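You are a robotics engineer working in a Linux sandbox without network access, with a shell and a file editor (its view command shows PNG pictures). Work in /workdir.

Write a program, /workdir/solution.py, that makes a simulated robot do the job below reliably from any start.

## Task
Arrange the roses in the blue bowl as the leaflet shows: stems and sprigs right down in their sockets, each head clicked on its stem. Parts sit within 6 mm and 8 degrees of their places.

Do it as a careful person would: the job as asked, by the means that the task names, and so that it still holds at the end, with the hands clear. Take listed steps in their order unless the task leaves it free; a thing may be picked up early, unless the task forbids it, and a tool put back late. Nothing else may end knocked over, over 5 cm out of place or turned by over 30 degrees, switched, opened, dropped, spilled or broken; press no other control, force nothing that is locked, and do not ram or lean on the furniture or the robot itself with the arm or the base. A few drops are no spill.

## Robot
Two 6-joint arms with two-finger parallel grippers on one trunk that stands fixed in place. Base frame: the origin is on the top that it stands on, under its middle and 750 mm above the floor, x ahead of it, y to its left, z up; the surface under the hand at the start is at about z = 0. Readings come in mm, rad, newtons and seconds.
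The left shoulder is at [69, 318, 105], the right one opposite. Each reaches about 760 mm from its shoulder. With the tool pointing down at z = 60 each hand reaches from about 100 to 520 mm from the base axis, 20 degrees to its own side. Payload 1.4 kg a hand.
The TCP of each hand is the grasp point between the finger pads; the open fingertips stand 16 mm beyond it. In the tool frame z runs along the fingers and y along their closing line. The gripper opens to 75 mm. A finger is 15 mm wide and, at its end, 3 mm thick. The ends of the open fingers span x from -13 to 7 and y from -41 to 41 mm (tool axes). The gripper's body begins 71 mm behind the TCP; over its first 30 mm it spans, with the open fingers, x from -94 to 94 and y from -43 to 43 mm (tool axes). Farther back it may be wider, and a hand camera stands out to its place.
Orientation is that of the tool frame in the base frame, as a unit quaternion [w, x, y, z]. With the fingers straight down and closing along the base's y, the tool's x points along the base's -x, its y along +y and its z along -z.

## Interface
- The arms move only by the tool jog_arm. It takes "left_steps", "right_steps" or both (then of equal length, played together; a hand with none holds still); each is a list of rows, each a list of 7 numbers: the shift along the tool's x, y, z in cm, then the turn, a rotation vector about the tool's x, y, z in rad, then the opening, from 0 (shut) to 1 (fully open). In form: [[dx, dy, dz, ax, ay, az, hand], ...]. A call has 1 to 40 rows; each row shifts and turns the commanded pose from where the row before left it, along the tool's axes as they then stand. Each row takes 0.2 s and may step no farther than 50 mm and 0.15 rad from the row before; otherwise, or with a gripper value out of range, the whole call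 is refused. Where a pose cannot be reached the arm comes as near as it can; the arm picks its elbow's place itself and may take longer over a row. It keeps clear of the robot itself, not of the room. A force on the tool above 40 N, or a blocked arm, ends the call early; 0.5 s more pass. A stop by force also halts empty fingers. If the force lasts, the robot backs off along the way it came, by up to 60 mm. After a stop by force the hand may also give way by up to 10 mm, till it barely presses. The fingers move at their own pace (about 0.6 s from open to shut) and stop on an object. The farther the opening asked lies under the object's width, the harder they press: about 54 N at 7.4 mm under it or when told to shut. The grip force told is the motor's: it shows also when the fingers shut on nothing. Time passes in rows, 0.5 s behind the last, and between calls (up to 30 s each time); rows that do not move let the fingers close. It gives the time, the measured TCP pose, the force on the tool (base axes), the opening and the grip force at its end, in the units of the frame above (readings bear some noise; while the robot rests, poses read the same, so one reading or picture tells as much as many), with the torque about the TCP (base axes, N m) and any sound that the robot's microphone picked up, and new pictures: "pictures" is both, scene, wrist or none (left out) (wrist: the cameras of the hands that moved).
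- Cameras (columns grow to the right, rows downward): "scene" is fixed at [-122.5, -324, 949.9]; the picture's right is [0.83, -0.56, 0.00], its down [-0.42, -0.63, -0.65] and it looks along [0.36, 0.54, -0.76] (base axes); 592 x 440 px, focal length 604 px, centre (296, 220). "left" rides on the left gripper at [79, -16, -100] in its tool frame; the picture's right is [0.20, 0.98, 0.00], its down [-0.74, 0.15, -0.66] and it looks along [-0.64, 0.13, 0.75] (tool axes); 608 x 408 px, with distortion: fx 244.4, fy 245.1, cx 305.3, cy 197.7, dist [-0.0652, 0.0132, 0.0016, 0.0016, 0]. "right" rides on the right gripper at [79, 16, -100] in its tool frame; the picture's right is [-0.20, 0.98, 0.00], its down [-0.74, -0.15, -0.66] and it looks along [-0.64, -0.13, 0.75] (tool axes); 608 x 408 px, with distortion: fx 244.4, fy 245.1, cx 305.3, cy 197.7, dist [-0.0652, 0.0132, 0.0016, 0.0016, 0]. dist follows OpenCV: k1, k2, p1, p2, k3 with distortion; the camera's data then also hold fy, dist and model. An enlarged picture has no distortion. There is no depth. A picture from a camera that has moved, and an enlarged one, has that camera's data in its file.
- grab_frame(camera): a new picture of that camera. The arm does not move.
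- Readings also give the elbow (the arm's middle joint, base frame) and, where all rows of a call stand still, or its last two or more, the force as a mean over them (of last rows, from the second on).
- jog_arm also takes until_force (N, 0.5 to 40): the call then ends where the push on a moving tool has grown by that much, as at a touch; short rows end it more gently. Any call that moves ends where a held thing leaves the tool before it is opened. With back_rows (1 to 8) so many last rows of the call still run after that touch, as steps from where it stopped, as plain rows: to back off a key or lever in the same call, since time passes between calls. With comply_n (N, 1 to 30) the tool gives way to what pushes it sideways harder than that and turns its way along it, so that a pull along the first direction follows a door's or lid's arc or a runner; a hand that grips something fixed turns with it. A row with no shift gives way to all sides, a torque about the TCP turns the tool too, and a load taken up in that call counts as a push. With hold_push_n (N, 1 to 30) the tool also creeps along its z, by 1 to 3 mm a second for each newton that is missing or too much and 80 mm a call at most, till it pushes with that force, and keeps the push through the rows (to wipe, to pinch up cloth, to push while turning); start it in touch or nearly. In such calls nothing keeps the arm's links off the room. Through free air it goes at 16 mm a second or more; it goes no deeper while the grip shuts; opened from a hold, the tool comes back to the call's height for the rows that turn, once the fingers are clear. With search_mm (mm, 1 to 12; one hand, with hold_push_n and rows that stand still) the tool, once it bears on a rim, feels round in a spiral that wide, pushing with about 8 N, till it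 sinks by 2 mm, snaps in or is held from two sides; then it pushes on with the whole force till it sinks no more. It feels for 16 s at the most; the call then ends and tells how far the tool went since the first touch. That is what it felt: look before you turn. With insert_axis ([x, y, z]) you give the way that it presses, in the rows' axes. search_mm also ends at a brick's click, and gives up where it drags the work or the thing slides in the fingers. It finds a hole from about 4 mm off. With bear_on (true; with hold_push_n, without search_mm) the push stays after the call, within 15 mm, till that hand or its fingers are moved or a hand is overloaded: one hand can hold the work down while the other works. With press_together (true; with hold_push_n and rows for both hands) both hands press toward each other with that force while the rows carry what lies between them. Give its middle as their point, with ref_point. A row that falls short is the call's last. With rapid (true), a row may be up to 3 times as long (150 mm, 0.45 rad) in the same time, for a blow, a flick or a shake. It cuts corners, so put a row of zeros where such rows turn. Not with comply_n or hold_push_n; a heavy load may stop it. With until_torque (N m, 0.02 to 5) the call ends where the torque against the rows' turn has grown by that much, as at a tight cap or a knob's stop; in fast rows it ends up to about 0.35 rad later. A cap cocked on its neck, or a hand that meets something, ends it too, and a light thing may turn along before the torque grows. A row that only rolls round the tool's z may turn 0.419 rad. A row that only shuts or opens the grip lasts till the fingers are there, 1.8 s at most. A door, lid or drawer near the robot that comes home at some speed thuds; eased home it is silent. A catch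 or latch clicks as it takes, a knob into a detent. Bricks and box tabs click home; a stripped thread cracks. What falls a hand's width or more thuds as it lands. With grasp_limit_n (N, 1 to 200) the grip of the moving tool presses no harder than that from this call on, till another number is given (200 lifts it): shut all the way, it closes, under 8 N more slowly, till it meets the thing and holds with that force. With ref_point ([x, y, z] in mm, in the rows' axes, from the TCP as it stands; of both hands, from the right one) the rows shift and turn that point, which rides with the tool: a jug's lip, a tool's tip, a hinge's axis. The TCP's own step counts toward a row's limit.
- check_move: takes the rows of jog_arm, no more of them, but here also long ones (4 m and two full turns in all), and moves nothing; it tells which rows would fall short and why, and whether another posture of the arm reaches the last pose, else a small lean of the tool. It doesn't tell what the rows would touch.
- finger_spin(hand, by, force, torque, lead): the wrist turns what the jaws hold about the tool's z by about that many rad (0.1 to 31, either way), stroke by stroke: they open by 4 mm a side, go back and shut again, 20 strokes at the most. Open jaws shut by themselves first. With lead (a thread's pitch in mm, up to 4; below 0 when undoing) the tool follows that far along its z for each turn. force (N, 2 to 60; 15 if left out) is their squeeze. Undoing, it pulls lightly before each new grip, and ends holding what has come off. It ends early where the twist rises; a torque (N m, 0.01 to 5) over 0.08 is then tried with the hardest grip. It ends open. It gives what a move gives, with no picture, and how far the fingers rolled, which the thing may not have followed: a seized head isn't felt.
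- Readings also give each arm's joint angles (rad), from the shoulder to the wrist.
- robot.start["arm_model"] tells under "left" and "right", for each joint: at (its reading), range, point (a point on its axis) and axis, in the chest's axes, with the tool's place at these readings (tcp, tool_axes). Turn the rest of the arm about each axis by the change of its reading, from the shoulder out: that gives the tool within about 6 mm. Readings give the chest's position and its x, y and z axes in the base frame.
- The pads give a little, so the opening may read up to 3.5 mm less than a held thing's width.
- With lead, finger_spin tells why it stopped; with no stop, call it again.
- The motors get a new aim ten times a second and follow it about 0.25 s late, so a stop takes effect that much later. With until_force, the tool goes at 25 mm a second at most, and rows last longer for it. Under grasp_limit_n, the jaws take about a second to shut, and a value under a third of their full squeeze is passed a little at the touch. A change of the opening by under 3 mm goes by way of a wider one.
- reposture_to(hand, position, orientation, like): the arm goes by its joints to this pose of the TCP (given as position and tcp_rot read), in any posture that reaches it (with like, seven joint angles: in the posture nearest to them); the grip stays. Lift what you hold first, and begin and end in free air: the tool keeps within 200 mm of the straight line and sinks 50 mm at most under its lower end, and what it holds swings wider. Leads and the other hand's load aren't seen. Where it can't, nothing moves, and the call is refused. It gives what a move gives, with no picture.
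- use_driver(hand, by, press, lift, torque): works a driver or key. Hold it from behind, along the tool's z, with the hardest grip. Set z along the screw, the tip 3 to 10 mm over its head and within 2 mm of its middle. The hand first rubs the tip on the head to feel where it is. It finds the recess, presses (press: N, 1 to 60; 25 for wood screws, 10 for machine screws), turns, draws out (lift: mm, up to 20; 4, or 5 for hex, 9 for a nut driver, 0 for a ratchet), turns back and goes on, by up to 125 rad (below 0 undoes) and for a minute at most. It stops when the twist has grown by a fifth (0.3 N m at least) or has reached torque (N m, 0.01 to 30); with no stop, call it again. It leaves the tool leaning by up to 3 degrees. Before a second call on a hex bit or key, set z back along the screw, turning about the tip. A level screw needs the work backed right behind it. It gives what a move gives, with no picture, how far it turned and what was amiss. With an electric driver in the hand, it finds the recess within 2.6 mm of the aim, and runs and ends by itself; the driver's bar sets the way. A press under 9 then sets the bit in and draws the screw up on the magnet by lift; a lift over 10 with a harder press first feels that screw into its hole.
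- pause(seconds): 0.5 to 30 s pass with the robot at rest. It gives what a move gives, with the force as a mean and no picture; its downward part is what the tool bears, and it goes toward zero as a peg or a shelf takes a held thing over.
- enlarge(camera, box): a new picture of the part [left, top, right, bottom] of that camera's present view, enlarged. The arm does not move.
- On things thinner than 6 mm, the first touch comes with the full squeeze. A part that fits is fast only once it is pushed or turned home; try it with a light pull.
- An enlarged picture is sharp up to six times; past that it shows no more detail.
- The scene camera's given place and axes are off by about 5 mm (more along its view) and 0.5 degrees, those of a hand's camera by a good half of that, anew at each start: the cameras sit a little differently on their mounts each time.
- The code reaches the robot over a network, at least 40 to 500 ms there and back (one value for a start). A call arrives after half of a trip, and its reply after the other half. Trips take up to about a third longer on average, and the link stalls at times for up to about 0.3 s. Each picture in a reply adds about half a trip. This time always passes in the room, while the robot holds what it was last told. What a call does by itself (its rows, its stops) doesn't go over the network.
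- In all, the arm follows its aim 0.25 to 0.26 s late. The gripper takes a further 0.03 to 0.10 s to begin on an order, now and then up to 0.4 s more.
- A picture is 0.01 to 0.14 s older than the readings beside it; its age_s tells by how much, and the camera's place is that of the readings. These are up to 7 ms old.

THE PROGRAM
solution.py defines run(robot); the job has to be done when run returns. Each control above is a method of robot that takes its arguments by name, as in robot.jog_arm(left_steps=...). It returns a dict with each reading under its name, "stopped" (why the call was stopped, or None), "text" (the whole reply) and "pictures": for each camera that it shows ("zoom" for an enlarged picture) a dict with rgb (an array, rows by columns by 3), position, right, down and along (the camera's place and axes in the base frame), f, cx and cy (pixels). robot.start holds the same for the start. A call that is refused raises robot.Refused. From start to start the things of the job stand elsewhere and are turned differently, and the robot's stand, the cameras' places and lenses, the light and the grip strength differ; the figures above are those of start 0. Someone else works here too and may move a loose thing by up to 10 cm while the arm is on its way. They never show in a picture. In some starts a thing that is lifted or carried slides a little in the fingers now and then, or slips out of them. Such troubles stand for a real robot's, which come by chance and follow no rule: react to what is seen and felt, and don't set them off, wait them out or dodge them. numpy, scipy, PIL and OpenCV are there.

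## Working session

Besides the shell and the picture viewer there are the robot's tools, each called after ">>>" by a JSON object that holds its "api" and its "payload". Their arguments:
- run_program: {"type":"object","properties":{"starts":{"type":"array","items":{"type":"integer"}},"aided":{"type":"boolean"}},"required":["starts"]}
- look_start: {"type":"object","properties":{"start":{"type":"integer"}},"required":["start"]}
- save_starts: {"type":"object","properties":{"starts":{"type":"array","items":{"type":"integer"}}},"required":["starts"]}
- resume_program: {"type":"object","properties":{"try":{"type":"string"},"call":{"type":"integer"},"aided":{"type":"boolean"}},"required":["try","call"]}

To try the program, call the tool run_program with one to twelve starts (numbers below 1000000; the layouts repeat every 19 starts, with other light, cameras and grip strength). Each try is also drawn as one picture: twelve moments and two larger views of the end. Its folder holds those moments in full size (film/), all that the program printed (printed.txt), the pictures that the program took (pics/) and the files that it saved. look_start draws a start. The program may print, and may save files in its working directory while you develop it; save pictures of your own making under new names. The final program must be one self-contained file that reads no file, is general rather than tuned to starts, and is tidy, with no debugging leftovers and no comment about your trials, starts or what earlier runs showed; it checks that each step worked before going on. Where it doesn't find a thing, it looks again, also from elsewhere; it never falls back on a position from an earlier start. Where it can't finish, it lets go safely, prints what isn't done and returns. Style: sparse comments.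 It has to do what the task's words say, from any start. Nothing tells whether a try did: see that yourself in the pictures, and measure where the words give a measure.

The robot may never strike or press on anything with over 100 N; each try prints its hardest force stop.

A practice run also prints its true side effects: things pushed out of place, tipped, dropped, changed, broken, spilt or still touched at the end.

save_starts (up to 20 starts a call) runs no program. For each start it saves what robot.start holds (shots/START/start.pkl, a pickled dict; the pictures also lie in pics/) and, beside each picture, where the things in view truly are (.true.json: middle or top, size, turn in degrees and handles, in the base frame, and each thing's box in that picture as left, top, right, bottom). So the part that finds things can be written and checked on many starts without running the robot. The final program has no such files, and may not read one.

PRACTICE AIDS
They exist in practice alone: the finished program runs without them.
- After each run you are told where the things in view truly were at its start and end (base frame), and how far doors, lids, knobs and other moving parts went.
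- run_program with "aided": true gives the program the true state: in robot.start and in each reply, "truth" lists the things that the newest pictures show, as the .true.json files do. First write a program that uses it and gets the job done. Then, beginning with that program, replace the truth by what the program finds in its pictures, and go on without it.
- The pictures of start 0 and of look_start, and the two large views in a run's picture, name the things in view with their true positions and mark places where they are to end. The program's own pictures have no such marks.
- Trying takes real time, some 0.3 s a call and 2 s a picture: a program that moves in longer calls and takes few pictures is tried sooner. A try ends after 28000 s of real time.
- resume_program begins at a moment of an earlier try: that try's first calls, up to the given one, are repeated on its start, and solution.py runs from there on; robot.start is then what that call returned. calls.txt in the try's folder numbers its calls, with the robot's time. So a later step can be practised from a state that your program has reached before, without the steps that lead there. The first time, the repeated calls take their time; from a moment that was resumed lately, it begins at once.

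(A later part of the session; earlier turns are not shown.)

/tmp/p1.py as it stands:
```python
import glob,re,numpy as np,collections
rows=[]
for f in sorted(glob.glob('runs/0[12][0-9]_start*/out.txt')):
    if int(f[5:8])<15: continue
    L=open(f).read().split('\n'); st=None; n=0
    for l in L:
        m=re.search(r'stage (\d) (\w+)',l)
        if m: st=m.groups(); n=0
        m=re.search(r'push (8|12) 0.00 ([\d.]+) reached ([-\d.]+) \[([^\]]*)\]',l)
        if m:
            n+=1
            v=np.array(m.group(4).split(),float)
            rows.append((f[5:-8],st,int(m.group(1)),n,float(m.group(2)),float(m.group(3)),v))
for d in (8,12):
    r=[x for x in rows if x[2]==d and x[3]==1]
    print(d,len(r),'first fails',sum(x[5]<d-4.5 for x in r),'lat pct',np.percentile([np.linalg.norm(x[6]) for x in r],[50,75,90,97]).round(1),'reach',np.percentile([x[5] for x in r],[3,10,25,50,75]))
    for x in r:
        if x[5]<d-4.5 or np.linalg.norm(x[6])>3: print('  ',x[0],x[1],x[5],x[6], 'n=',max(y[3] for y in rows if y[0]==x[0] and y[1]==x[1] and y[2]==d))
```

>>> {"api": "run_program", "payload": {"starts": [310,329,348,327,331,332]}}

```text
start 310: the program ran to its end; ended at 1010 s after 530 calls; force stops 0; side effects: none; picture: runs/029_start310/film.png
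truly, at the start (base frame, mm): rose stem middle [192.0, 411.0, 69.0], turned -90.0 degrees; rose stem middle [244.0, 411.0, 69.0], turned -90.0 degrees; green sprig middle [447.0, 342.0, 68.0], turned -90.0 degrees; rose stem middle [296.0, 411.0, 69.0], turned -90.0 degrees; rose stem middle [348.0, 411.0, 69.0], turned -90.0 degrees; green sprig middle [375.0, 352.0, 68.0], turned -87.0 degrees; rose stem middle [400.0, 411.0, 69.0], turned -90.0 degrees; rose stem middle [452.0, 411.0, 69.0], turned -90.0 degrees; green sprig middle [372.0, 176.0, 68.0], turned -90.0 degrees; red rose head middle [71.0, 89.0, 22.0], turned -87.0 degrees; white rose head middle [280.0, 104.0, 30.0], turned -50.0 degrees; red rose head middle [446.0, 104.0, 30.0], turned -10.0 degrees; white rose head middle [363.0, 104.0, 30.0], turned 30.0 degrees; red rose head middle [446.0, 187.0, 30.0], turned 70.0 degrees; white rose head middle [446.0, 270.0, 30.0], turned 110.0 degrees; red cloth napkin middle [255.0, 608.0, 20.0], its own corners [[293.0, 595.0, 1.0], [289.0, 493.0, 1.0], [317.0, 550.0, 24.0], [251.0, 714.0, 1.0]], 20% lying open
truly, at the end (base frame, mm): rose stem middle [255.0, 234.0, 128.0], turned -152.0 degrees; rose stem middle [292.0, 256.0, 128.0], turned 168.0 degrees; green sprig middle [330.0, 256.0, 120.0], turned -71.0 degrees; rose stem middle [297.0, 204.0, 120.0], turned -117.0 degrees; rose stem middle [255.0, 278.0, 128.0], turned -97.0 degrees; green sprig middle [235.0, 202.0, 120.0], turned -165.0 degrees; rose stem middle [297.0, 308.0, 120.0], turned -94.0 degrees; rose stem middle [207.0, 256.0, 120.0], turned -171.0 degrees; green sprig middle [236.0, 310.0, 120.0], turned -77.0 degrees; red rose head middle [245.0, 219.0, 199.0], turned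 65.0 degrees; white rose head middle [168.0, 256.0, 182.0], turned 36.0 degrees; red rose head middle [310.0, 255.0, 199.0], turned -62.0 degrees; white rose head middle [318.0, 171.0, 182.0], turned 1.0 degrees; red rose head middle [246.0, 293.0, 199.0], turned 153.0 degrees; white rose head middle [318.0, 341.0, 182.0], turned -159.0 degrees; red cloth napkin middle [255.0, 608.0, 20.0], its own corners [[293.0, 595.0, 1.0], [289.0, 493.0, 1.0], [317.0, 550.0, 24.0], [251.0, 714.0, 1.0]], 20% lying open

start 329: the program ran to its end; ended at 1101 s after 606 calls; force stops 0; side effects: none; picture: runs/029_start329/film.png
truly, at the start (base frame, mm): rose stem middle [192.0, 411.0, 69.0], turned -90.0 degrees; rose stem middle [244.0, 411.0, 69.0], turned -90.0 degrees; green sprig middle [447.0, 342.0, 68.0], turned -90.0 degrees; rose stem middle [296.0, 411.0, 69.0], turned -90.0 degrees; rose stem middle [348.0, 411.0, 69.0], turned -90.0 degrees; green sprig middle [375.0, 352.0, 68.0], turned -86.0 degrees; rose stem middle [400.0, 411.0, 69.0], turned -90.0 degrees; rose stem middle [452.0, 411.0, 69.0], turned -90.0 degrees; green sprig middle [372.0, 176.0, 68.0], turned -90.0 degrees; red rose head middle [71.0, 89.0, 22.0], turned -87.0 degrees; white rose head middle [280.0, 104.0, 30.0], turned -50.0 degrees; red rose head middle [446.0, 104.0, 30.0], turned -10.0 degrees; white rose head middle [363.0, 104.0, 30.0], turned 30.0 degrees; red rose head middle [446.0, 187.0, 30.0], turned 70.0 degrees; white rose head middle [446.0, 270.0, 30.0], turned 110.0 degrees; red cloth napkin middle [255.0, 608.0, 20.0], its own corners [[293.0, 595.0, 1.0], [289.0, 493.0, 1.0], [317.0, 550.0, 24.0], [251.0, 714.0, 1.0]], 20% lying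 open
truly, at the end (base frame, mm): rose stem middle [207.0, 257.0, 120.0], turned 174.0 degrees; rose stem middle [297.0, 308.0, 120.0], turned -78.0 degrees; green sprig middle [330.0, 256.0, 120.0], turned -60.0 degrees; rose stem middle [298.0, 204.0, 120.0], turned -143.0 degrees; rose stem middle [292.0, 256.0, 128.0], turned -61.0 degrees; green sprig middle [236.0, 202.0, 120.0], turned -154.0 degrees; rose stem middle [255.0, 277.0, 128.0], turned -45.0 degrees; rose stem middle [255.0, 234.0, 128.0], turned -84.0 degrees; green sprig middle [235.0, 310.0, 120.0], turned -95.0 degrees; red rose head middle [246.0, 218.0, 199.0], turned -55.0 degrees; white rose head middle [318.0, 171.0, 182.0], turned -99.0 degrees; red rose head middle [310.0, 256.0, 199.0], turned -5.0 degrees; white rose head middle [168.0, 258.0, 182.0], turned 55.0 degrees; red rose head middle [246.0, 293.0, 199.0], turned 44.0 degrees; white rose head middle [316.0, 343.0, 182.0], turned -147.0 degrees; red cloth napkin middle [255.0, 608.0, 20.0], its own corners [[293.0, 595.0, 1.0], [289.0, 493.0, 1.0], [317.0, 550.0, 24.0], [251.0, 714.0, 1.0]], 20% lying open
the red head is not where it was

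start 348: the program ran to its end; ended at 980 s after 551 calls; force stops 0; side effects: none; picture: runs/029_start348/film.png
truly, at the start (base frame, mm): rose stem middle [192.0, 411.0, 69.0], turned -90.0 degrees; rose stem middle [244.0, 411.0, 69.0], turned -90.0 degrees; green sprig middle [447.0, 342.0, 68.0], turned -90.0 degrees; rose stem middle [296.0, 411.0, 69.0], turned -90.0 degrees; rose stem middle [348.0, 411.0, 69.0], turned -90.0 degrees; green sprig middle [377.0, 349.0, 68.0], turned -90.0 degrees; rose stem middle [400.0, 411.0, 69.0], turned -90.0 degrees; rose stem middle [452.0, 411.0, 69.0], turned -90.0 degrees; green sprig middle [372.0, 176.0, 68.0], turned -90.0 degrees; red rose head middle [71.0, 89.0, 22.0], turned -87.0 degrees; white rose head middle [280.0, 104.0, 30.0], turned -50.0 degrees; red rose head middle [446.0, 104.0, 30.0], turned -10.0 degrees; white rose head middle [363.0, 104.0, 30.0], turned 30.0 degrees; red rose head middle [446.0, 187.0, 30.0], turned 70.0 degrees; white rose head middle [446.0, 270.0, 30.0], turned 110.0 degrees; red cloth napkin middle [255.0, 608.0, 20.0], its own corners [[293.0, 595.0, 1.0], [289.0, 493.0, 1.0], [317.0, 550.0, 24.0], [251.0, 714.0, 1.0]], 20% lying open
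truly, at the end (base frame, mm): rose stem middle [255.0, 278.0, 128.0], turned -67.0 degrees; rose stem middle [292.0, 256.0, 128.0], turned -179.0 degrees; green sprig middle [329.0, 256.0, 120.0], turned -61.0 degrees; rose stem middle [297.0, 204.0, 120.0], turned -114.0 degrees; rose stem middle [255.0, 234.0, 128.0], turned -168.0 degrees; green sprig middle [235.0, 202.0, 120.0], turned -125.0 degrees; rose stem middle [297.0, 308.0, 120.0], turned -50.0 degrees; rose stem middle [207.0, 257.0, 120.0], turned -152.0 degrees; green sprig middle [236.0, 310.0, 120.0], turned -91.0 degrees; red rose head middle [246.0, 219.0, 199.0], turned 66.0 degrees; white rose head middle [168.0, 258.0, 182.0], turned 37.0 degrees; red rose head middle [247.0, 294.0, 199.0], turned 24.0 degrees; white rose head middle [317.0, 170.0, 182.0], turned -36.0 degrees; red rose head middle [310.0, 256.0, 199.0], turned 144.0 degrees; white rose head middle [316.0, 342.0, 182.0], turned -174.0 degrees; red cloth napkin middle [255.0, 608.0, 20.0], its own corners [[293.0, 595.0, 1.0], [289.0, 493.0, 1.0], [317.0, 550.0, 24.0], [251.0, 714.0, 1.0]], 20% lying open

start 327: the program ran to its end; ended at 890 s after 557 calls; force stops 0; side effects: none; picture: runs/029_start327/film.png
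truly, at the start (base frame, mm): rose stem middle [242.0, 411.0, 69.0], turned -90.0 degrees; rose stem middle [294.0, 411.0, 69.0], turned -90.0 degrees; green sprig middle [497.0, 342.0, 68.0], turned -90.0 degrees; rose stem middle [346.0, 411.0, 69.0], turned -90.0 degrees; rose stem middle [398.0, 411.0, 69.0], turned -90.0 degrees; green sprig middle [427.0, 349.0, 68.0], turned -90.0 degrees; rose stem middle [450.0, 411.0, 69.0], turned -90.0 degrees; rose stem middle [502.0, 411.0, 69.0], turned -90.0 degrees; green sprig middle [422.0, 176.0, 68.0], turned -90.0 degrees; red rose head middle [191.0, 109.0, 17.0], turned 78.0 degrees; white rose head middle [330.0, 104.0, 30.0], turned -50.0 degrees; red rose head middle [496.0, 104.0, 30.0], turned -10.0 degrees; white rose head middle [413.0, 104.0, 30.0], turned 30.0 degrees; red rose head middle [496.0, 187.0, 30.0], turned 70.0 degrees; white rose head middle [496.0, 270.0, 30.0], turned 110.0 degrees; red cloth napkin middle [305.0, 608.0, 20.0], its own corners [[343.0, 595.0, 1.0], [339.0, 493.0, 1.0], [367.0, 550.0, 24.0], [301.0, 714.0, 1.0]], 20% lying open
truly, at the end (base frame, mm): rose stem middle [305.0, 234.0, 128.0], turned -135.0 degrees; rose stem middle [342.0, 256.0, 128.0], turned -102.0 degrees; green sprig middle [380.0, 256.0, 120.0], turned -59.0 degrees; rose stem middle [348.0, 204.0, 120.0], turned -117.0 degrees; rose stem middle [305.0, 278.0, 128.0], turned -95.0 degrees; green sprig middle [286.0, 310.0, 120.0], turned -55.0 degrees; rose stem middle [257.0, 256.0, 120.0], turned -27.0 degrees; rose stem middle [347.0, 308.0, 120.0], turned -62.0 degrees; green sprig middle [286.0, 202.0, 120.0], turned -173.0 degrees; red rose head middle [296.0, 219.0, 199.0], turned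 -45.0 degrees; white rose head middle [366.0, 342.0, 183.0], turned -86.0 degrees; red rose head middle [296.0, 293.0, 199.0], turned 24.0 degrees; white rose head middle [368.0, 170.0, 182.0], turned 1.0 degrees; red rose head middle [360.0, 255.0, 199.0], turned 116.0 degrees; white rose head middle [218.0, 256.0, 182.0], turned -172.0 degrees; red cloth napkin middle [305.0, 608.0, 20.0], its own corners [[343.0, 595.0, 1.0], [339.0, 493.0, 1.0], [367.0, 550.0, 24.0], [301.0, 714.0, 1.0]], 20% lying open

start 331: the program ran to its end; ended at 983 s after 586 calls; force stops 0; side effects: none; picture: runs/029_start331/film.png
truly, at the start (base frame, mm): rose stem middle [242.0, 361.0, 69.0], turned -90.0 degrees; rose stem middle [294.0, 361.0, 69.0], turned -90.0 degrees; green sprig middle [508.0, 289.0, 16.0], turned 133.0 degrees; rose stem middle [346.0, 361.0, 69.0], turned -90.0 degrees; rose stem middle [398.0, 361.0, 69.0], turned -90.0 degrees; green sprig middle [427.0, 299.0, 68.0], turned -90.0 degrees; rose stem middle [450.0, 361.0, 69.0], turned -90.0 degrees; rose stem middle [502.0, 361.0, 69.0], turned -90.0 degrees; green sprig middle [422.0, 126.0, 68.0], turned -90.0 degrees; red rose head middle [251.0, 88.0, 30.0], turned 4.0 degrees; white rose head middle [330.0, 54.0, 30.0], turned -50.0 degrees; red rose head middle [496.0, 54.0, 30.0], turned -10.0 degrees; white rose head middle [413.0, 54.0, 30.0], turned 30.0 degrees; red rose head middle [496.0, 137.0, 30.0], turned 70.0 degrees; white rose head middle [496.0, 220.0, 30.0], turned 110.0 degrees; red cloth napkin middle [305.0, 558.0, 20.0], its own corners [[343.0, 545.0, 1.0], [339.0, 443.0, 1.0], [367.0, 500.0, 24.0], [301.0, 664.0, 1.0]], 20% lying open
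truly, at the end (base frame, mm): rose stem middle [305.0, 184.0, 128.0], turned -121.0 degrees; rose stem middle [305.0, 227.0, 128.0], turned -105.0 degrees; green sprig middle [380.0, 206.0, 120.0], turned 94.0 degrees; rose stem middle [347.0, 154.0, 120.0], turned -130.0 degrees; rose stem middle [347.0, 258.0, 120.0], turned -29.0 degrees; green sprig middle [286.0, 260.0, 120.0], turned -55.0 degrees; rose stem middle [257.0, 206.0, 120.0], turned -138.0 degrees; rose stem middle [342.0, 206.0, 128.0], turned -74.0 degrees; green sprig middle [286.0, 151.0, 120.0], turned -156.0 degrees; red rose head middle [360.0, 206.0, 199.0], turned -64.0 degrees; white rose head middle [367.0, 291.0, 183.0], turned -87.0 degrees; red rose head middle [295.0, 242.0, 199.0], turned -22.0 degrees; white rose head middle [366.0, 120.0, 182.0], turned 47.0 degrees; red rose head middle [296.0, 169.0, 199.0], turned 150.0 degrees; white rose head middle [218.0, 206.0, 183.0], turned 122.0 degrees; red cloth napkin middle [305.0, 558.0, 20.0], its own corners [[343.0, 545.0, 1.0], [339.0, 443.0, 1.0], [367.0, 500.0, 24.0], [301.0, 664.0, 1.0]], 20% lying open

start 332: the program ran to its end; ended at 1041 s after 546 calls; force stops 0; side effects: none; picture: runs/029_start332/film.png
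truly, at the start (base frame, mm): rose stem middle [192.0, 361.0, 69.0], turned -90.0 degrees; rose stem middle [244.0, 361.0, 69.0], turned -90.0 degrees; green sprig middle [447.0, 292.0, 68.0], turned -90.0 degrees; rose stem middle [296.0, 361.0, 69.0], turned -90.0 degrees; rose stem middle [348.0, 361.0, 69.0], turned -90.0 degrees; green sprig middle [377.0, 299.0, 68.0], turned -90.0 degrees; rose stem middle [400.0, 361.0, 69.0], turned -90.0 degrees; rose stem middle [452.0, 361.0, 69.0], turned -90.0 degrees; green sprig middle [372.0, 126.0, 68.0], turned -90.0 degrees; red rose head middle [88.0, 125.0, 22.0], turned 144.0 degrees; white rose head middle [280.0, 54.0, 30.0], turned -50.0 degrees; red rose head middle [446.0, 54.0, 30.0], turned -10.0 degrees; white rose head middle [363.0, 54.0, 30.0], turned 30.0 degrees; red rose head middle [456.0, 124.0, 30.0], turned 98.0 degrees; white rose head middle [446.0, 220.0, 30.0], turned 110.0 degrees; red cloth napkin middle [255.0, 558.0, 20.0], its own corners [[293.0, 545.0, 1.0], [289.0, 443.0, 1.0], [317.0, 500.0, 24.0], [251.0, 664.0, 1.0]], 20% lying open
truly, at the end (base frame, mm): rose stem middle [297.0, 154.0, 120.0], turned -170.0 degrees; rose stem middle [255.0, 228.0, 128.0], turned -162.0 degrees; green sprig middle [330.0, 206.0, 120.0], turned -45.0 degrees; rose stem middle [207.0, 206.0, 120.0], turned -171.0 degrees; rose stem middle [292.0, 206.0, 128.0], turned -144.0 degrees; green sprig middle [236.0, 260.0, 120.0], turned -24.0 degrees; rose stem middle [255.0, 184.0, 128.0], turned -176.0 degrees; rose stem middle [297.0, 258.0, 120.0], turned -94.0 degrees; green sprig middle [235.0, 152.0, 120.0], turned -168.0 degrees; red rose head middle [246.0, 168.0, 199.0], turned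 177.0 degrees; white rose head middle [318.0, 121.0, 182.0], turned -83.0 degrees; red rose head middle [246.0, 243.0, 199.0], turned 8.0 degrees; white rose head middle [318.0, 291.0, 182.0], turned 15.0 degrees; red rose head middle [310.0, 207.0, 199.0], turned 118.0 degrees; white rose head middle [168.0, 205.0, 182.0], turned 81.0 degrees; red cloth napkin middle [255.0, 558.0, 20.0], its own corners [[293.0, 545.0, 1.0], [289.0, 443.0, 1.0], [317.0, 500.0, 24.0], [251.0, 664.0, 1.0]], 20% lying open
```

```bash
cd /workdir; cat tools/sum.py | head -30; for d in runs/029_*; do echo $d $(grep -c seated $d/out.txt) $(tail -1 $d/out.txt | cut -c1-60); grep "TROUBLE\|reply\|resync\|Error" $d/out.txt | cut -c1-170 | head; done; sed -i 's/if int(f\[5:8\])<15/if int(f[5:8])<29/; s/0\[12\]\[0-9\]/0[2-9][0-9]/' /tmp/p1.py; python3 /tmp/p1.py
```

```text
import sys,glob,re
for d in sorted(glob.glob('/workdir/runs/%s_*'%sys.argv[1]),key=lambda d:int(d.split('start')[-1])):
    L=open(d+'/out.txt').read().split('\n')
    print(d.split('/')[-1],'seated',sum('seated' in l for l in L),'aligns',sum(' align' in l for l in L),'extra',sum(bool(re.search(r'sight [234] ',l)) for l in L),L[-2][:20])
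    for l in L:
        if re.search(sys.argv[2] if len(sys.argv)>2 else 'TROUBLE|reply|Error|hand over',l): print('    ',l[:230])
runs/029_start310 15 [530 1008s cpu77] stands red head 0 6 0.69
runs/029_start327 15 [557 890s cpu76] stands red head 0 6 0.81
runs/029_start329 15 [606 1100s cpu102] stands red head 0 6 0.85
[363 625s cpu58] TROUBLE the red head is not where it was
runs/029_start331 15 [586 982s cpu97] stands red head 0 6 0.72
runs/029_start332 15 [546 1040s cpu79] stands red head 0 6 0.72
runs/029_start348 15 [551 980s cpu77] stands red head 0 6 0.86
8 36 first fails 0 lat pct [1.  1.2 1.7 2.2] reach [6.805 6.9   7.175 7.4   7.7  ]
12 54 first fails 8 lat pct [0.5 0.7 1.  1.1] reach [ 1.759  3.43  10.725 11.4   12.1  ]
   029_start327 ('0', 'left') 5.6 [ 0.01  0.02 -0.  ] n= 2
   029_start327 ('2', 'left') 1.9 [0.61 0.11 0.09] n= 2
   029_start327 ('3', 'left') 2.5 [ 0.7  -0.46  0.03] n= 5
   029_start329 ('3', 'left') 6.0 [-0.24 -0.04  0.09] n= 2
   029_start331 ('2', 'left') 1.0 [ 0.46 -0.82 -0.1 ] n= 2
   029_start331 ('3', 'left') 1.7 [ 0.79 -0.74  0.14] n= 2
   029_start348 ('3', 'left') 2.5 [ 0.29  0.02 -0.1 ] n= 2
   029_start348 ('6', 'left') 1.8 [ 0.61 -0.74 -0.35] n= 6
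```

```bash
cd /workdir; cp -r src src_029; ls; cat build.sh; cat sol_slip.py; grep -n "not where" -B8 -A12 runs/029_start329/out.txt | cut -c1-220
```

```text
__pycache__
bowlfit.pkl
bowlfit.py
build.sh
dev.py
exp.py
final.py
harness.py
kin.py
kinfit.py
main.py
pics
runs
shots
sol_dev.py
sol_exp.py
sol_resume.py
sol_slip.py
solution.py
src
src_011
src_013
src_015
src_016
src_018
src_025
src_029
start0
tools
vis.py
#!/bin/sh
cd /workdir; cat src/[a-z]_*.py > main.py; grep -v '#dev$' main.py > final.py
import sys
sys.path.insert(0,'/workdir')
import harness, main
def run(robot):
    harness.S.rate,harness.S.left=.3,3
    harness.wrap(robot, main.run)
203-[351 601s cpu56] align [-0.82 -0.15  0.21] slant 0.1 height 6.3 [-0.73  0.31  2.82] [-0.78 -0.02 -0.62] 0.32
204-[352 604s cpu56] push 8 0.00 0.00 reached 7.8 [ 0.1   0.02 -0.02] [ 1.4 -0.9  1.7] 46.70  
205-[353 606s cpu56] push 8.80 3 0 reached 10.0 [ 0.77 -1.05 -0.2 ] [ 1.4 -0.4  4.8] 46.70   snap
206-[358 610s cpu56] stands red head 0 2 0.78
207-[358 610s cpu56] seated red head 0
208-[358 610s cpu58] plan red head [81.61 92.23  2.25] 0.76 left 44.00 1
209-[358 610s cpu58] route left [19.09 23.84] 18 4
210-[363 625s cpu58] sight -0.02 [0. 0. 0.]
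211:[363 625s cpu58] TROUBLE the red head is not where it was
212-[366 631s cpu59] route left [24.04 79.55] 18 3
213-[374 647s cpu59] bowl [279.47 256.64  85.  ] -0.69
214-[390 677s cpu62] route left [55.23 32.96] 27 2
215-[402 703s cpu64] fix left 9 False 12.57
216-[440 756s cpu69] stands white head 5 12 0.15
217-[440 756s cpu70] stands red head 0 12 0.76
218-[440 756s cpu77] head red head [464.   186.64   0.  ] [0.68 0.45 0.35 0.38]
219-[440 756s cpu78] head red head [125.     9.64   0.  ] [0.37 0.56 0.43 0.23]
220-[440 756s cpu78] head red head [290.   525.64   0.  ] [0.26 0.27 0.24 0.15]
221-[440 756s cpu80] head white head [377.   105.64   0.  ] [0.66 0.45 0.33 0.41]
222-[440 756s cpu81] head white head [293.   108.64   0.  ] [0.72 0.42 0.42 0.49]
223-[440 756s cpu82] head white head [464.   270.64   0.  ] [0.36 0.21 0.2  0.15]
```

```bash
cd /workdir; cat src/c_view.py
```

```text
# ---------------------------------------------------------------- pictures

def picture_pose(picture):
    R = Rotation.from_matrix(np.c_[picture['right'], picture['down'], picture['along']]).as_matrix()
    return frame(R, picture['position'])


class View:
    """An undistorted picture with its camera's true pose, and maps of the colours that matter."""

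    def __init__(self, picture, pose, gains=1.):
        self.rgb, self.f, self.pose, self.gains = picture['rgb'], picture['f'], pose, gains
        self.centre = vec(picture['cx'], picture['cy']) - .5
        self.size = vec(*self.rgb.shape[1::-1])
        self.screens, self.bodies, self.clutter, self.arm = MAST, MAST, MAST[:0], None

    @property
    def eye(self):
        return self.pose[:3, 3]

    def pixel(self, points, pose=None):
        pose = self.pose if pose is None else pose
        c = (points - pose[:3, 3]) @ pose[:3, :3]
        return self.f * c[..., :2] / np.maximum(c[..., 2:], 1) + self.centre

    def scale(self, points):
        return self.f / np.maximum((points - self.eye) @ self.pose[:3, 2], 1)

    def ray(self, pixels):
        xy = (pixels - self.centre) / self.f
        return unit(xy @ self.pose[:3, :2].T + self.pose[:3, 2])

    def on_level(self, pixels, z):
        d = self.ray(pixels)
        return self.eye + d * ((z - self.eye[2]) / d[..., 2])[..., None]

    def contains(self, pixels, border=2):
        return np.all((pixels > border) & (pixels < self.size - 1 - border), axis=-1)

    def sees(self, points):
        return self.contains(self.pixel(points)) & ~screened(points, self.eye, self.screens).any(1)

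    def plain(self, points):
        """Where no known green thing lies in the line of sight."""
        return np.isinf(hits(self.eye, unit(points - self.eye).reshape(-1, 3), self.clutter)).all(1).reshape(points.shape[:-1])

    def open_range(self, screens):
        """For each pixel, how far one sees before one of the screens comes."""
        u, v = np.meshgrid(*(np.arange(2.5, n + 2.5, 6) for n in self.size))
        reach = hits(self.eye, self.ray(np.c_[u.ravel(), v.ravel()]), screens).min(1).reshape(u.shape)
        return np.float32(reach).repeat(6, 0).repeat(6, 1)

    def sample(self, image, pixels):
        return map_coordinates(image, [pixels[..., 1], pixels[..., 0]], order=1, mode='nearest')

    @cached_property
    def planes(self):
        r, g, b = cv2.split(cv2.GaussianBlur(self.rgb.astype(np.float32), (0, 0), .6) * np.float32(self.gains))
        return r, g, b, r + g + b + 30

    @cached_property
    def red(self):
        r, g, b, total = self.planes
        return np.clip((r - np.maximum(g, b)) / total * 4 - .3, 0, 1)

    @cached_property
    def green(self):
        r, g, b, total = self.planes
        return np.clip((g - np.maximum(r, b)) / total * 7, 0, 1)

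    @cached_property
    def blue(self):
        r, g, b, total = self.planes
        return np.clip((b - r) / total * 5 - .2, 0, 1)

    @cached_property
    def white(self):
        r, g, b, total = self.planes
        return np.minimum(np.minimum(r, g), b) / 160

    @cached_property
    def light(self):
        return np.log(self.planes[3])

    @cached_property
    def crimson(self):
        r, g, b, total = self.planes
        return np.clip((r - np.maximum(g, b)) / total * 8 - 1.7, 0, 1)

    @cached_property
    def wood(self):
        r, g, b, total = self.planes
        return np.clip(np.minimum(r - g, g - b) / total * 30 - .3, 0, 1)

    @cached_property
    def stalk(self):
        r, g, b, total = self.planes
        valley = cv2.morphologyEx(self.light, cv2.MORPH_BLACKHAT, np.ones((19, 19), np.uint8))
        teal = cv2.dilate(cv2.blur(np.minimum(g, b) - r - abs(g - b) / 2, (5, 5)) / total, np.ones((9, 9), np.uint8))
        return np.clip(cv2.dilate(np.minimum(self.green, valley), np.ones((3, 3), np.uint8)) * 3 - .2 - 20 * np.maximum(teal - .025, 0), 0, 1)

    @cached_property
    def bloom(self):
        r, g, b, total = (cv2.GaussianBlur(plane, (0, 0), 1.5) for plane in self.planes)
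        return np.clip(np.minimum((g - np.maximum(r, b)) / total / .012, self.grain / .1 - .5), 0, 1)

    @cached_property
    def grain(self):
        return cv2.GaussianBlur(abs(self.light - cv2.GaussianBlur(self.light, (0, 0), 2)), (0, 0), 2)

    @cached_property
    def pale(self):
        r, g, b, total = (cv2.GaussianBlur(plane, (0, 0), 1) for plane in self.planes)
        cool, leafy = (b - r) / total, (2 * g - r - b) / total
        tests = [(.02 - cool) / .012, (cool + .075) / .025, (.05 - abs(leafy)) / .02, self.grain / .03 - .3]
        return np.clip(np.min(tests, axis=0), 0, 1)

    def edges(self, points, outward, tangents, maps, reach, least=.12):
        """Looks along each outline point's normal, reach mm either way, for the fall of its colour map."""
        at = self.pixel(points)
        n = unit((self.pixel(points + .1 * tangents) - at)[:, ::-1] * [1, -1])
        n *= np.sign(dot(n, self.pixel(points + .1 * outward) - at))[:, None]
        span = max(reach * np.median(self.scale(points)), 2)
        step = max(.5, span / 20)
        offsets = np.arange(-span - 3 * step, span + 3.1 * step, step)
        probes = at[:, None] + offsets[:, None] * n[:, None]
        profile = np.zeros(probes.shape[:2])
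        for name in set(maps):
            profile[maps == name] = self.sample(getattr(self, name), probes[maps == name])
        blur = max(.8, span / 8) / step
        fall = -2.5 * blur * gaussian_filter1d(profile, blur, axis=1, order=1, mode='nearest')
        k = np.argmax((fall * np.exp(-.5 * (offsets / span) ** 2))[:, 1:-1], 1) + 1
        a, b, c = (fall[np.arange(len(k)), k + j] for j in (-1, 0, 1))
        d = offsets[k] + step * np.clip((a - c) / (2 * np.minimum(a - 2 * b + c, -1e-9)), -1, 1)
        good = (b > least) & (abs(d) < span) & self.contains(at, span / 2 + 2)
        return at + n * d[:, None], n, good * np.clip(b / .4, 0, 1)


# ---------------------------------------------------------------- the bowl

Socket = namedtuple('Socket', 'colour line radius bore')
BOARD_Z, RIM_Z, RIM_OUT, RIM_IN = 8., 78.6, 62., 57.8
BOWL_MIDDLE = vec(0, 0, 85)


def bowl_sockets():
    """The sockets in the bowl's own frame; each line starts at the mouth and points out of it."""
    rings = (('red', 16.2, 96.8, 12, 6.08, 3.85, 0), ('white', 42., 93.8, 30, 6.45, 4.1, 60), ('green', 44.9, 93.8, 30, 5.15, 3.1, 0))
    return [Socket(colour, Line(out * spread + z * UP, out * np.sin(lean * DEG) + UP * np.cos(lean * DEG)), radius, bore)
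            for colour, spread, z, lean, radius, bore, first in rings for out in heading((first + vec(0, 120, 240)) * DEG)]


SOCKETS = bowl_sockets()
TUBES = np.array([capsule(s.line.at(-2), s.line.at(-40), s.radius + .7) for s in SOCKETS])


def bowl_outline(eye):
    """The visible edges of the bowl, in its own frame: points, outward normals, tangents and colour maps."""
    pieces = []

    def add(points, outward, tangents, colour, keep, tube=-1):
        n = len(points)
        pieces.append([np.broadcast_to(x, (n, 3))[keep] for x in (points, outward, tangents)]
                      + [np.full(n, x)[keep] for x in (colour, tube)])

    def over_rim(points):
        sight = unit(eye - points)
        return norm((points + sight * ((RIM_Z - points[:, 2:]) / sight[:, 2:]))[:, :2], axis=1)

    out = heading(np.arange(0, 360, 4) * DEG)
    along = np.cross(UP, out)
    sight = unit(eye - out * RIM_OUT - RIM_Z * UP)
    add(out * RIM_OUT + RIM_Z * UP, out, along, 'blue', dot(sight, out) < .45 * abs(sight[:, 2]))
    add(out * RIM_IN + RIM_Z * UP, -out, along, 'blue', (dot(sight, out) > 0) & (sight[:, 2] > .1))
    foot = out * 45.7 + 11.4 * UP
    add(foot, out, along, 'blue', (over_rim(foot) > RIM_OUT + 6) & (dot(eye - foot, out) > 0))
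    ring = heading(np.arange(16) * np.pi / 8)[:, :2]
    for i, (colour, line, radius, bore) in enumerate(SOCKETS):
        out = ring @ normals(line.axis)
        along, sight = np.cross(line.axis, out), unit(eye - line.foot)
        top = sight @ line.axis
        add(line.foot + out * radius, out, along, colour, (out @ sight < 0) & (top > -.05), i)
        add(line.foot + out * bore, -out, along, 'light', (out @ sight > 0) & (top > .4), i)
        toward = across(eye - line.foot, line.axis)
        k = min(radius / norm(toward), 1)
        for sign in (1, -1):
            side = sign * np.cross(line.axis, unit(toward)) * np.sqrt(1 - k * k) + unit(toward) * k
            points = line.at(-np.linspace(2, 23, 8)) + side * radius
            add(points, side, line.axis, colour, ((points[:, 2] > RIM_Z) | (over_rim(points) < RIM_IN - 1)) & (top < .95), i)
    points, outward, tangents, maps, tube = (np.concatenate(x) for x in zip(*pieces))
    keep = ~(screened(points, eye, TUBES) & (tube[:, None] != np.arange(9))).any(1)
    return points[keep], outward[keep], tangents[keep], maps[keep]


def placed_outline(view, bowl):
    points, outward, tangents, maps = bowl_outline(apply(inverse(bowl), view.eye))
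    return apply(bowl, points), outward @ bowl[:3, :3].T, tangents @ bowl[:3, :3].T, maps


def match_bowl(view, bowl, reach):
    """The picture shift that lays the bowl's outline best on its colours, and its score."""
    points, outward, _, maps = placed_outline(view, bowl)
    scale = view.scale(apply(bowl, BOWL_MIDDLE))
    shrink = min(1, .8 / scale)
    n = int(reach * scale * shrink) + 1
    score = np.zeros((2 * n + 1, 2 * n + 1), np.float32)
    for name, weight in (('red', 1), ('green', 1), ('blue', 1), ('white', .7)):
        image = np.pad(cv2.resize(getattr(view, name), None, fx=shrink, fy=shrink, interpolation=cv2.INTER_AREA), 2 * n, 'edge')
        image = cv2.GaussianBlur(image, (0, 0), .8)
        for sign in (1, -1):
            at = (view.pixel((points - 2 * sign * outward)[maps == name]) + .5) * shrink + n
            for x, y in np.clip(at, 0, vec(*image.shape[::-1]) - 2 * n - 1).astype(int):
                score += sign * weight * image[y:y + 2 * n + 1, x:x + 2 * n + 1]
    return score.max(), (vec(*np.unravel_index(score.argmax(), score.shape)[::-1]) - n) / shrink


def swing_to_bowl(view, bowl, reach):
    """Turns a roughly known camera till the bowl lies where the picture shows it."""
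    middle, start, tries = apply(bowl, BOWL_MIDDLE), view.pose, []
    sight = unit(middle - view.eye)
    for roll in (-.09, -.045, 0, .045, .09):
        for nearer in (-12, 0, 12):
            view.pose = screw(sight * nearer, sight * roll, start[:3, 3]) @ start
            tries.append((*match_bowl(view, bowl, reach), view.pose))
    _, shift, view.pose = max(tries, key=lambda t: t[0])
    at = view.pixel(middle)
    view.pose = screw(0, turn_onto(view.ray(at + shift), view.ray(at)), view.eye) @ view.pose


def blue_spots(view):
    """Places that may be the bowl's middle, by how well a blue ring shows there; the best first."""
    x, y = np.meshgrid(np.arange(40, 680, 2.), np.arange(-500, 560, 2.))
    pixels = view.pixel(np.stack([x, y, np.full(x.shape, RIM_Z)], -1))
    r, _, b, total = view.planes
    blue, seen = view.sample((b - r) / total, pixels), view.contains(pixels)
    if not seen.any():
        return []
    d = np.hypot(*np.mgrid[-90:91:2, -90:91:2])
    ring, beside = abs(d - 59) < 6, (abs(d - 82) < 8) | (abs(d - 35) < 10)
    score = cv2.filter2D(np.clip(blue - np.median(blue[seen]), -.05, .2) * seen, -1, ring / ring.sum() - beside / beside.sum())
    peaks = (score == maximum_filter(score, 31)) & (score > .03)
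    return (np.stack([x, y, 0 * x], -1)[peaks] + BOWL_MIDDLE)[np.argsort(-score[peaks])[:3]]


def place_bowl(view, spot):
    """The upright pose near a spot in which the bowl best matches the view."""
    bowl = frame(p=spot * [1, 1, 0])
    for reach, turns in ((36, range(0, 120, 12)), (6, range(-8, 9, 2))):
        tries = [bowl @ frame(rot(UP * turn * DEG)) for turn in turns]
        (_, shift), bowl = max(((match_bowl(view, b, reach), b) for b in tries), key=lambda t: t[0][0])
        middle = apply(bowl, BOWL_MIDDLE)
        bowl = screw(view.on_level(view.pixel(middle) + shift, middle[2]) - middle) @ bowl
    return bowl


def register(view, bowl, reaches=(2.5, 1.5, 1), spread=(3, 1.5)):
    """Moves the view's pose till the bowl's edges fit. Gives its covariance about the bowl's middle, or None."""
    middle, start = apply(bowl, BOWL_MIDDLE), view.pose
    prior = np.diag(np.repeat([spread[0], spread[1] * DEG], 3) ** -2.)
    x = np.zeros(6)
    for reach in reaches:
        outline = placed_outline(view, bowl)
        seen = view.sees(outline[0])
        if seen.sum() < 40:
            view.pose = start
            return None
        points, outward, tangents, maps = (a[seen] for a in outline)
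        found, n, strength = view.edges(points, outward, tangents, maps, reach)
        scale = view.scale(points)
        for _ in range(3):
            r = np.array([dot(view.pixel(points, screw(y[:3], y[3:], middle) @ start) - found, n) / scale
                          for y in x + np.r_[np.zeros((1, 6)), 1e-4 * np.eye(6)]])
            J, r = (r[1:] - r[0]).T / 1e-4, r[0]
            w = strength / (1 + (r / (reach / 4)) ** 2) / .6 ** 2
            information = J.T @ (J * w[:, None]) + prior
            x = x - np.linalg.solve(information, J.T @ (w * r) + prior @ x)
        view.pose = screw(x[:3], x[3:], middle) @ start
    fits = (strength > 0) & (abs(r) < np.maximum(.35, .8 / scale))
    if fits.mean() < .5 or fits.sum() < 40:
        view.pose = start
        return None
    return np.linalg.inv(information - .99 * prior)


def white_balance(view, bowl):
    """Sets the view's gains so that the white sockets are white."""
    lines = [s.line.moved(bowl) for s in SOCKETS if s.colour == 'white']
    pixels = view.pixel(np.concatenate([line.at(-np.arange(11.)) + 6 * unit(across(view.eye - line.foot, line.axis)) for line in lines]))
    colours = np.stack([view.sample(plane, pixels) for plane in view.planes[:3]], 1) / view.gains + 1
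    view.gains = np.clip(1 / np.median(colours / colours.mean(1, keepdims=True), axis=0), .9, 1.1)
    for name in vars(View).keys() & vars(view).keys():
        delattr(view, name)
    return view.gains


# ---------------------------------------------------------------- rods

def trace_rod(view, line, radius, span, reach, colour='green', swing=None):
    """Finds a rod near the line, between two distances along it.

    Gives a mark (distance along, side direction, offset that way, error) for each end of the stretch seen, or none.
    """
    s = np.linspace(*span, 25)
    points = line.at(s)
    side = unit(np.cross(line.axis, view.eye - line.foot))
    seen = view.sees(points)
    if seen.sum() < 6:
        return []
    s, points = s[seen], points[seen]
    step = .25
    offsets = np.arange(-reach - radius - 2, reach + radius + 2.01, step)
    strip = view.sample(getattr(view, colour), view.pixel(points[:, None] + offsets[:, None] * side))
    blur = max(.35, .8 / np.median(view.scale(points))) / step
    slope = 2.5 * blur * gaussian_filter1d(strip, blur, axis=1, order=1, mode='nearest')
    k = int(round(radius / step))
    left, right = np.clip(slope[:, :-2 * k], -.2, .4), np.clip(-slope[:, 2 * k:], -.2, .4)
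    ridge, middles = (left + right) / 2 + np.minimum(left, right) / 2, offsets[k:-k]
    ridge *= view.plain(points[:, None] + middles[:, None] * side)
    u = (s - s.mean()) / (s[-1] - s[0])
    swing = min(2 * reach, (swing or .2) * (s[-1] - s[0]))
    swings = np.arange(-swing, swing + .01, 2 * step)
    index = np.arange(len(middles))[:, None, None] + np.rint(swings[:, None] * u / step).astype(int)
    score = ridge[np.arange(len(s)), np.clip(index, 0, len(middles) - 1)].mean(2)
    liked = score * (1 - .3 * (middles[:, None] / reach) ** 2 - .15 * (swings / swing) ** 2)
    i, j = np.unravel_index(liked.argmax(), liked.shape)
    if score[i, j] < .15:
        return []
    middle = points + np.outer(middles[i] + swings[j] * u, side)
    signs, u2 = np.repeat([1., -1.], len(s)), np.tile(u, 2)
    outward = np.outer(signs, side)
    skin = np.tile(middle, (2, 1)) + outward * radius
    found, n, strength = view.edges(skin, outward, line.axis, np.full(len(skin), colour), .9)
    at, strength = view.pixel(skin), strength * view.plain(skin)
    r = dot(found - at, n) / dot(view.pixel(skin + side) - at, n)
    J, x = np.c_[np.ones(len(r)), u2, signs], np.zeros(3)
    for _ in range(4):
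        w = strength / (1 + ((r - J @ x) / .2) ** 2)
        x = np.linalg.solve(J.T @ (J * w[:, None]) + np.diag([.1, .05, 1]), J.T @ (w * r))
    if min(w[signs > 0].sum(), w[signs < 0].sum()) < .15 * len(s):
        return []
    return [(s[e], side, middles[i] + x[0] + (swings[j] + x[1]) * u[e], .15) for e in (0, -1)]


def bend_line(line, marks, pivot, spread, tilt, slide):
    """The likeliest line, given marks (distance along, direction, offset, error) and its spreads at the pivot; and its misfit."""
    u, v = normals(line.axis)
    rows, values = list(np.diag(1 / vec(spread, spread, tilt, tilt, slide))), [0] * 5
    for s, side, offset, error in marks:
        rows.append(np.r_[np.kron([1, s - pivot], [side @ u, side @ v]), side @ line.axis] / error)
        values.append(offset / error)
    (a, b, c, d, e), misfit = np.linalg.lstsq(np.array(rows), np.array(values), rcond=None)[:2]
    axis = unit(line.axis + c * u + d * v)
    return Line(line.at(pivot + e) + a * u + b * v - pivot * axis, axis), misfit.sum()


def aligned(line, marks):
    """The line as one view's marks would have it."""
    return bend_line(line, marks, np.mean([m[0] for m in marks]), 10, .1, 1e-3)[0]


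def end_mark(view, line, seen, s, way, reach, radius, colour='green', width=1., error=.4):
    """A mark for the end at s of the rod that shows along the line 'seen'; radius is that of a flat end."""
    sight = unit(line.at(s) - view.eye)
    overhang = way * radius * abs(sight @ line.axis) / norm(np.cross(sight, line.axis))
    t = rod_end(view, seen, s + overhang, way, reach, colour, width)
    if t is None:
        return []
    direction = unit(across(line.axis, sight))
    return [(s, direction, (seen.at(t - overhang) - line.at(s)) @ direction, error)]


def rod_end(view, line, s, way, reach, colour='green', width=1.):
    """Where, within reach of s, the rod ends in that way (+1 or -1) along the line; None if no end shows."""
    t = s + way * np.arange(-reach - 2, reach + 2.01, .25)
    side = unit(np.cross(line.axis, view.eye - line.foot))
    points = line.at(t)
    if view.sees(points[::4]).mean() < .6:
        return None
    profile = view.sample(getattr(view, colour), view.pixel(points[:, None] + np.outer([-width, 0, width], side))).mean(1)
    fall = -7.5 * gaussian_filter1d(profile, 3, order=1, mode='nearest') * view.contains(view.pixel(points))
    k = np.argmax(fall * (1 - .4 * ((t - s) / (reach + 2)) ** 2))
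    return t[k] if fall[k] > .15 and abs(t[k] - s) <= reach and view.plain(line.at(t[k] - 1.5 * way)) else None
```

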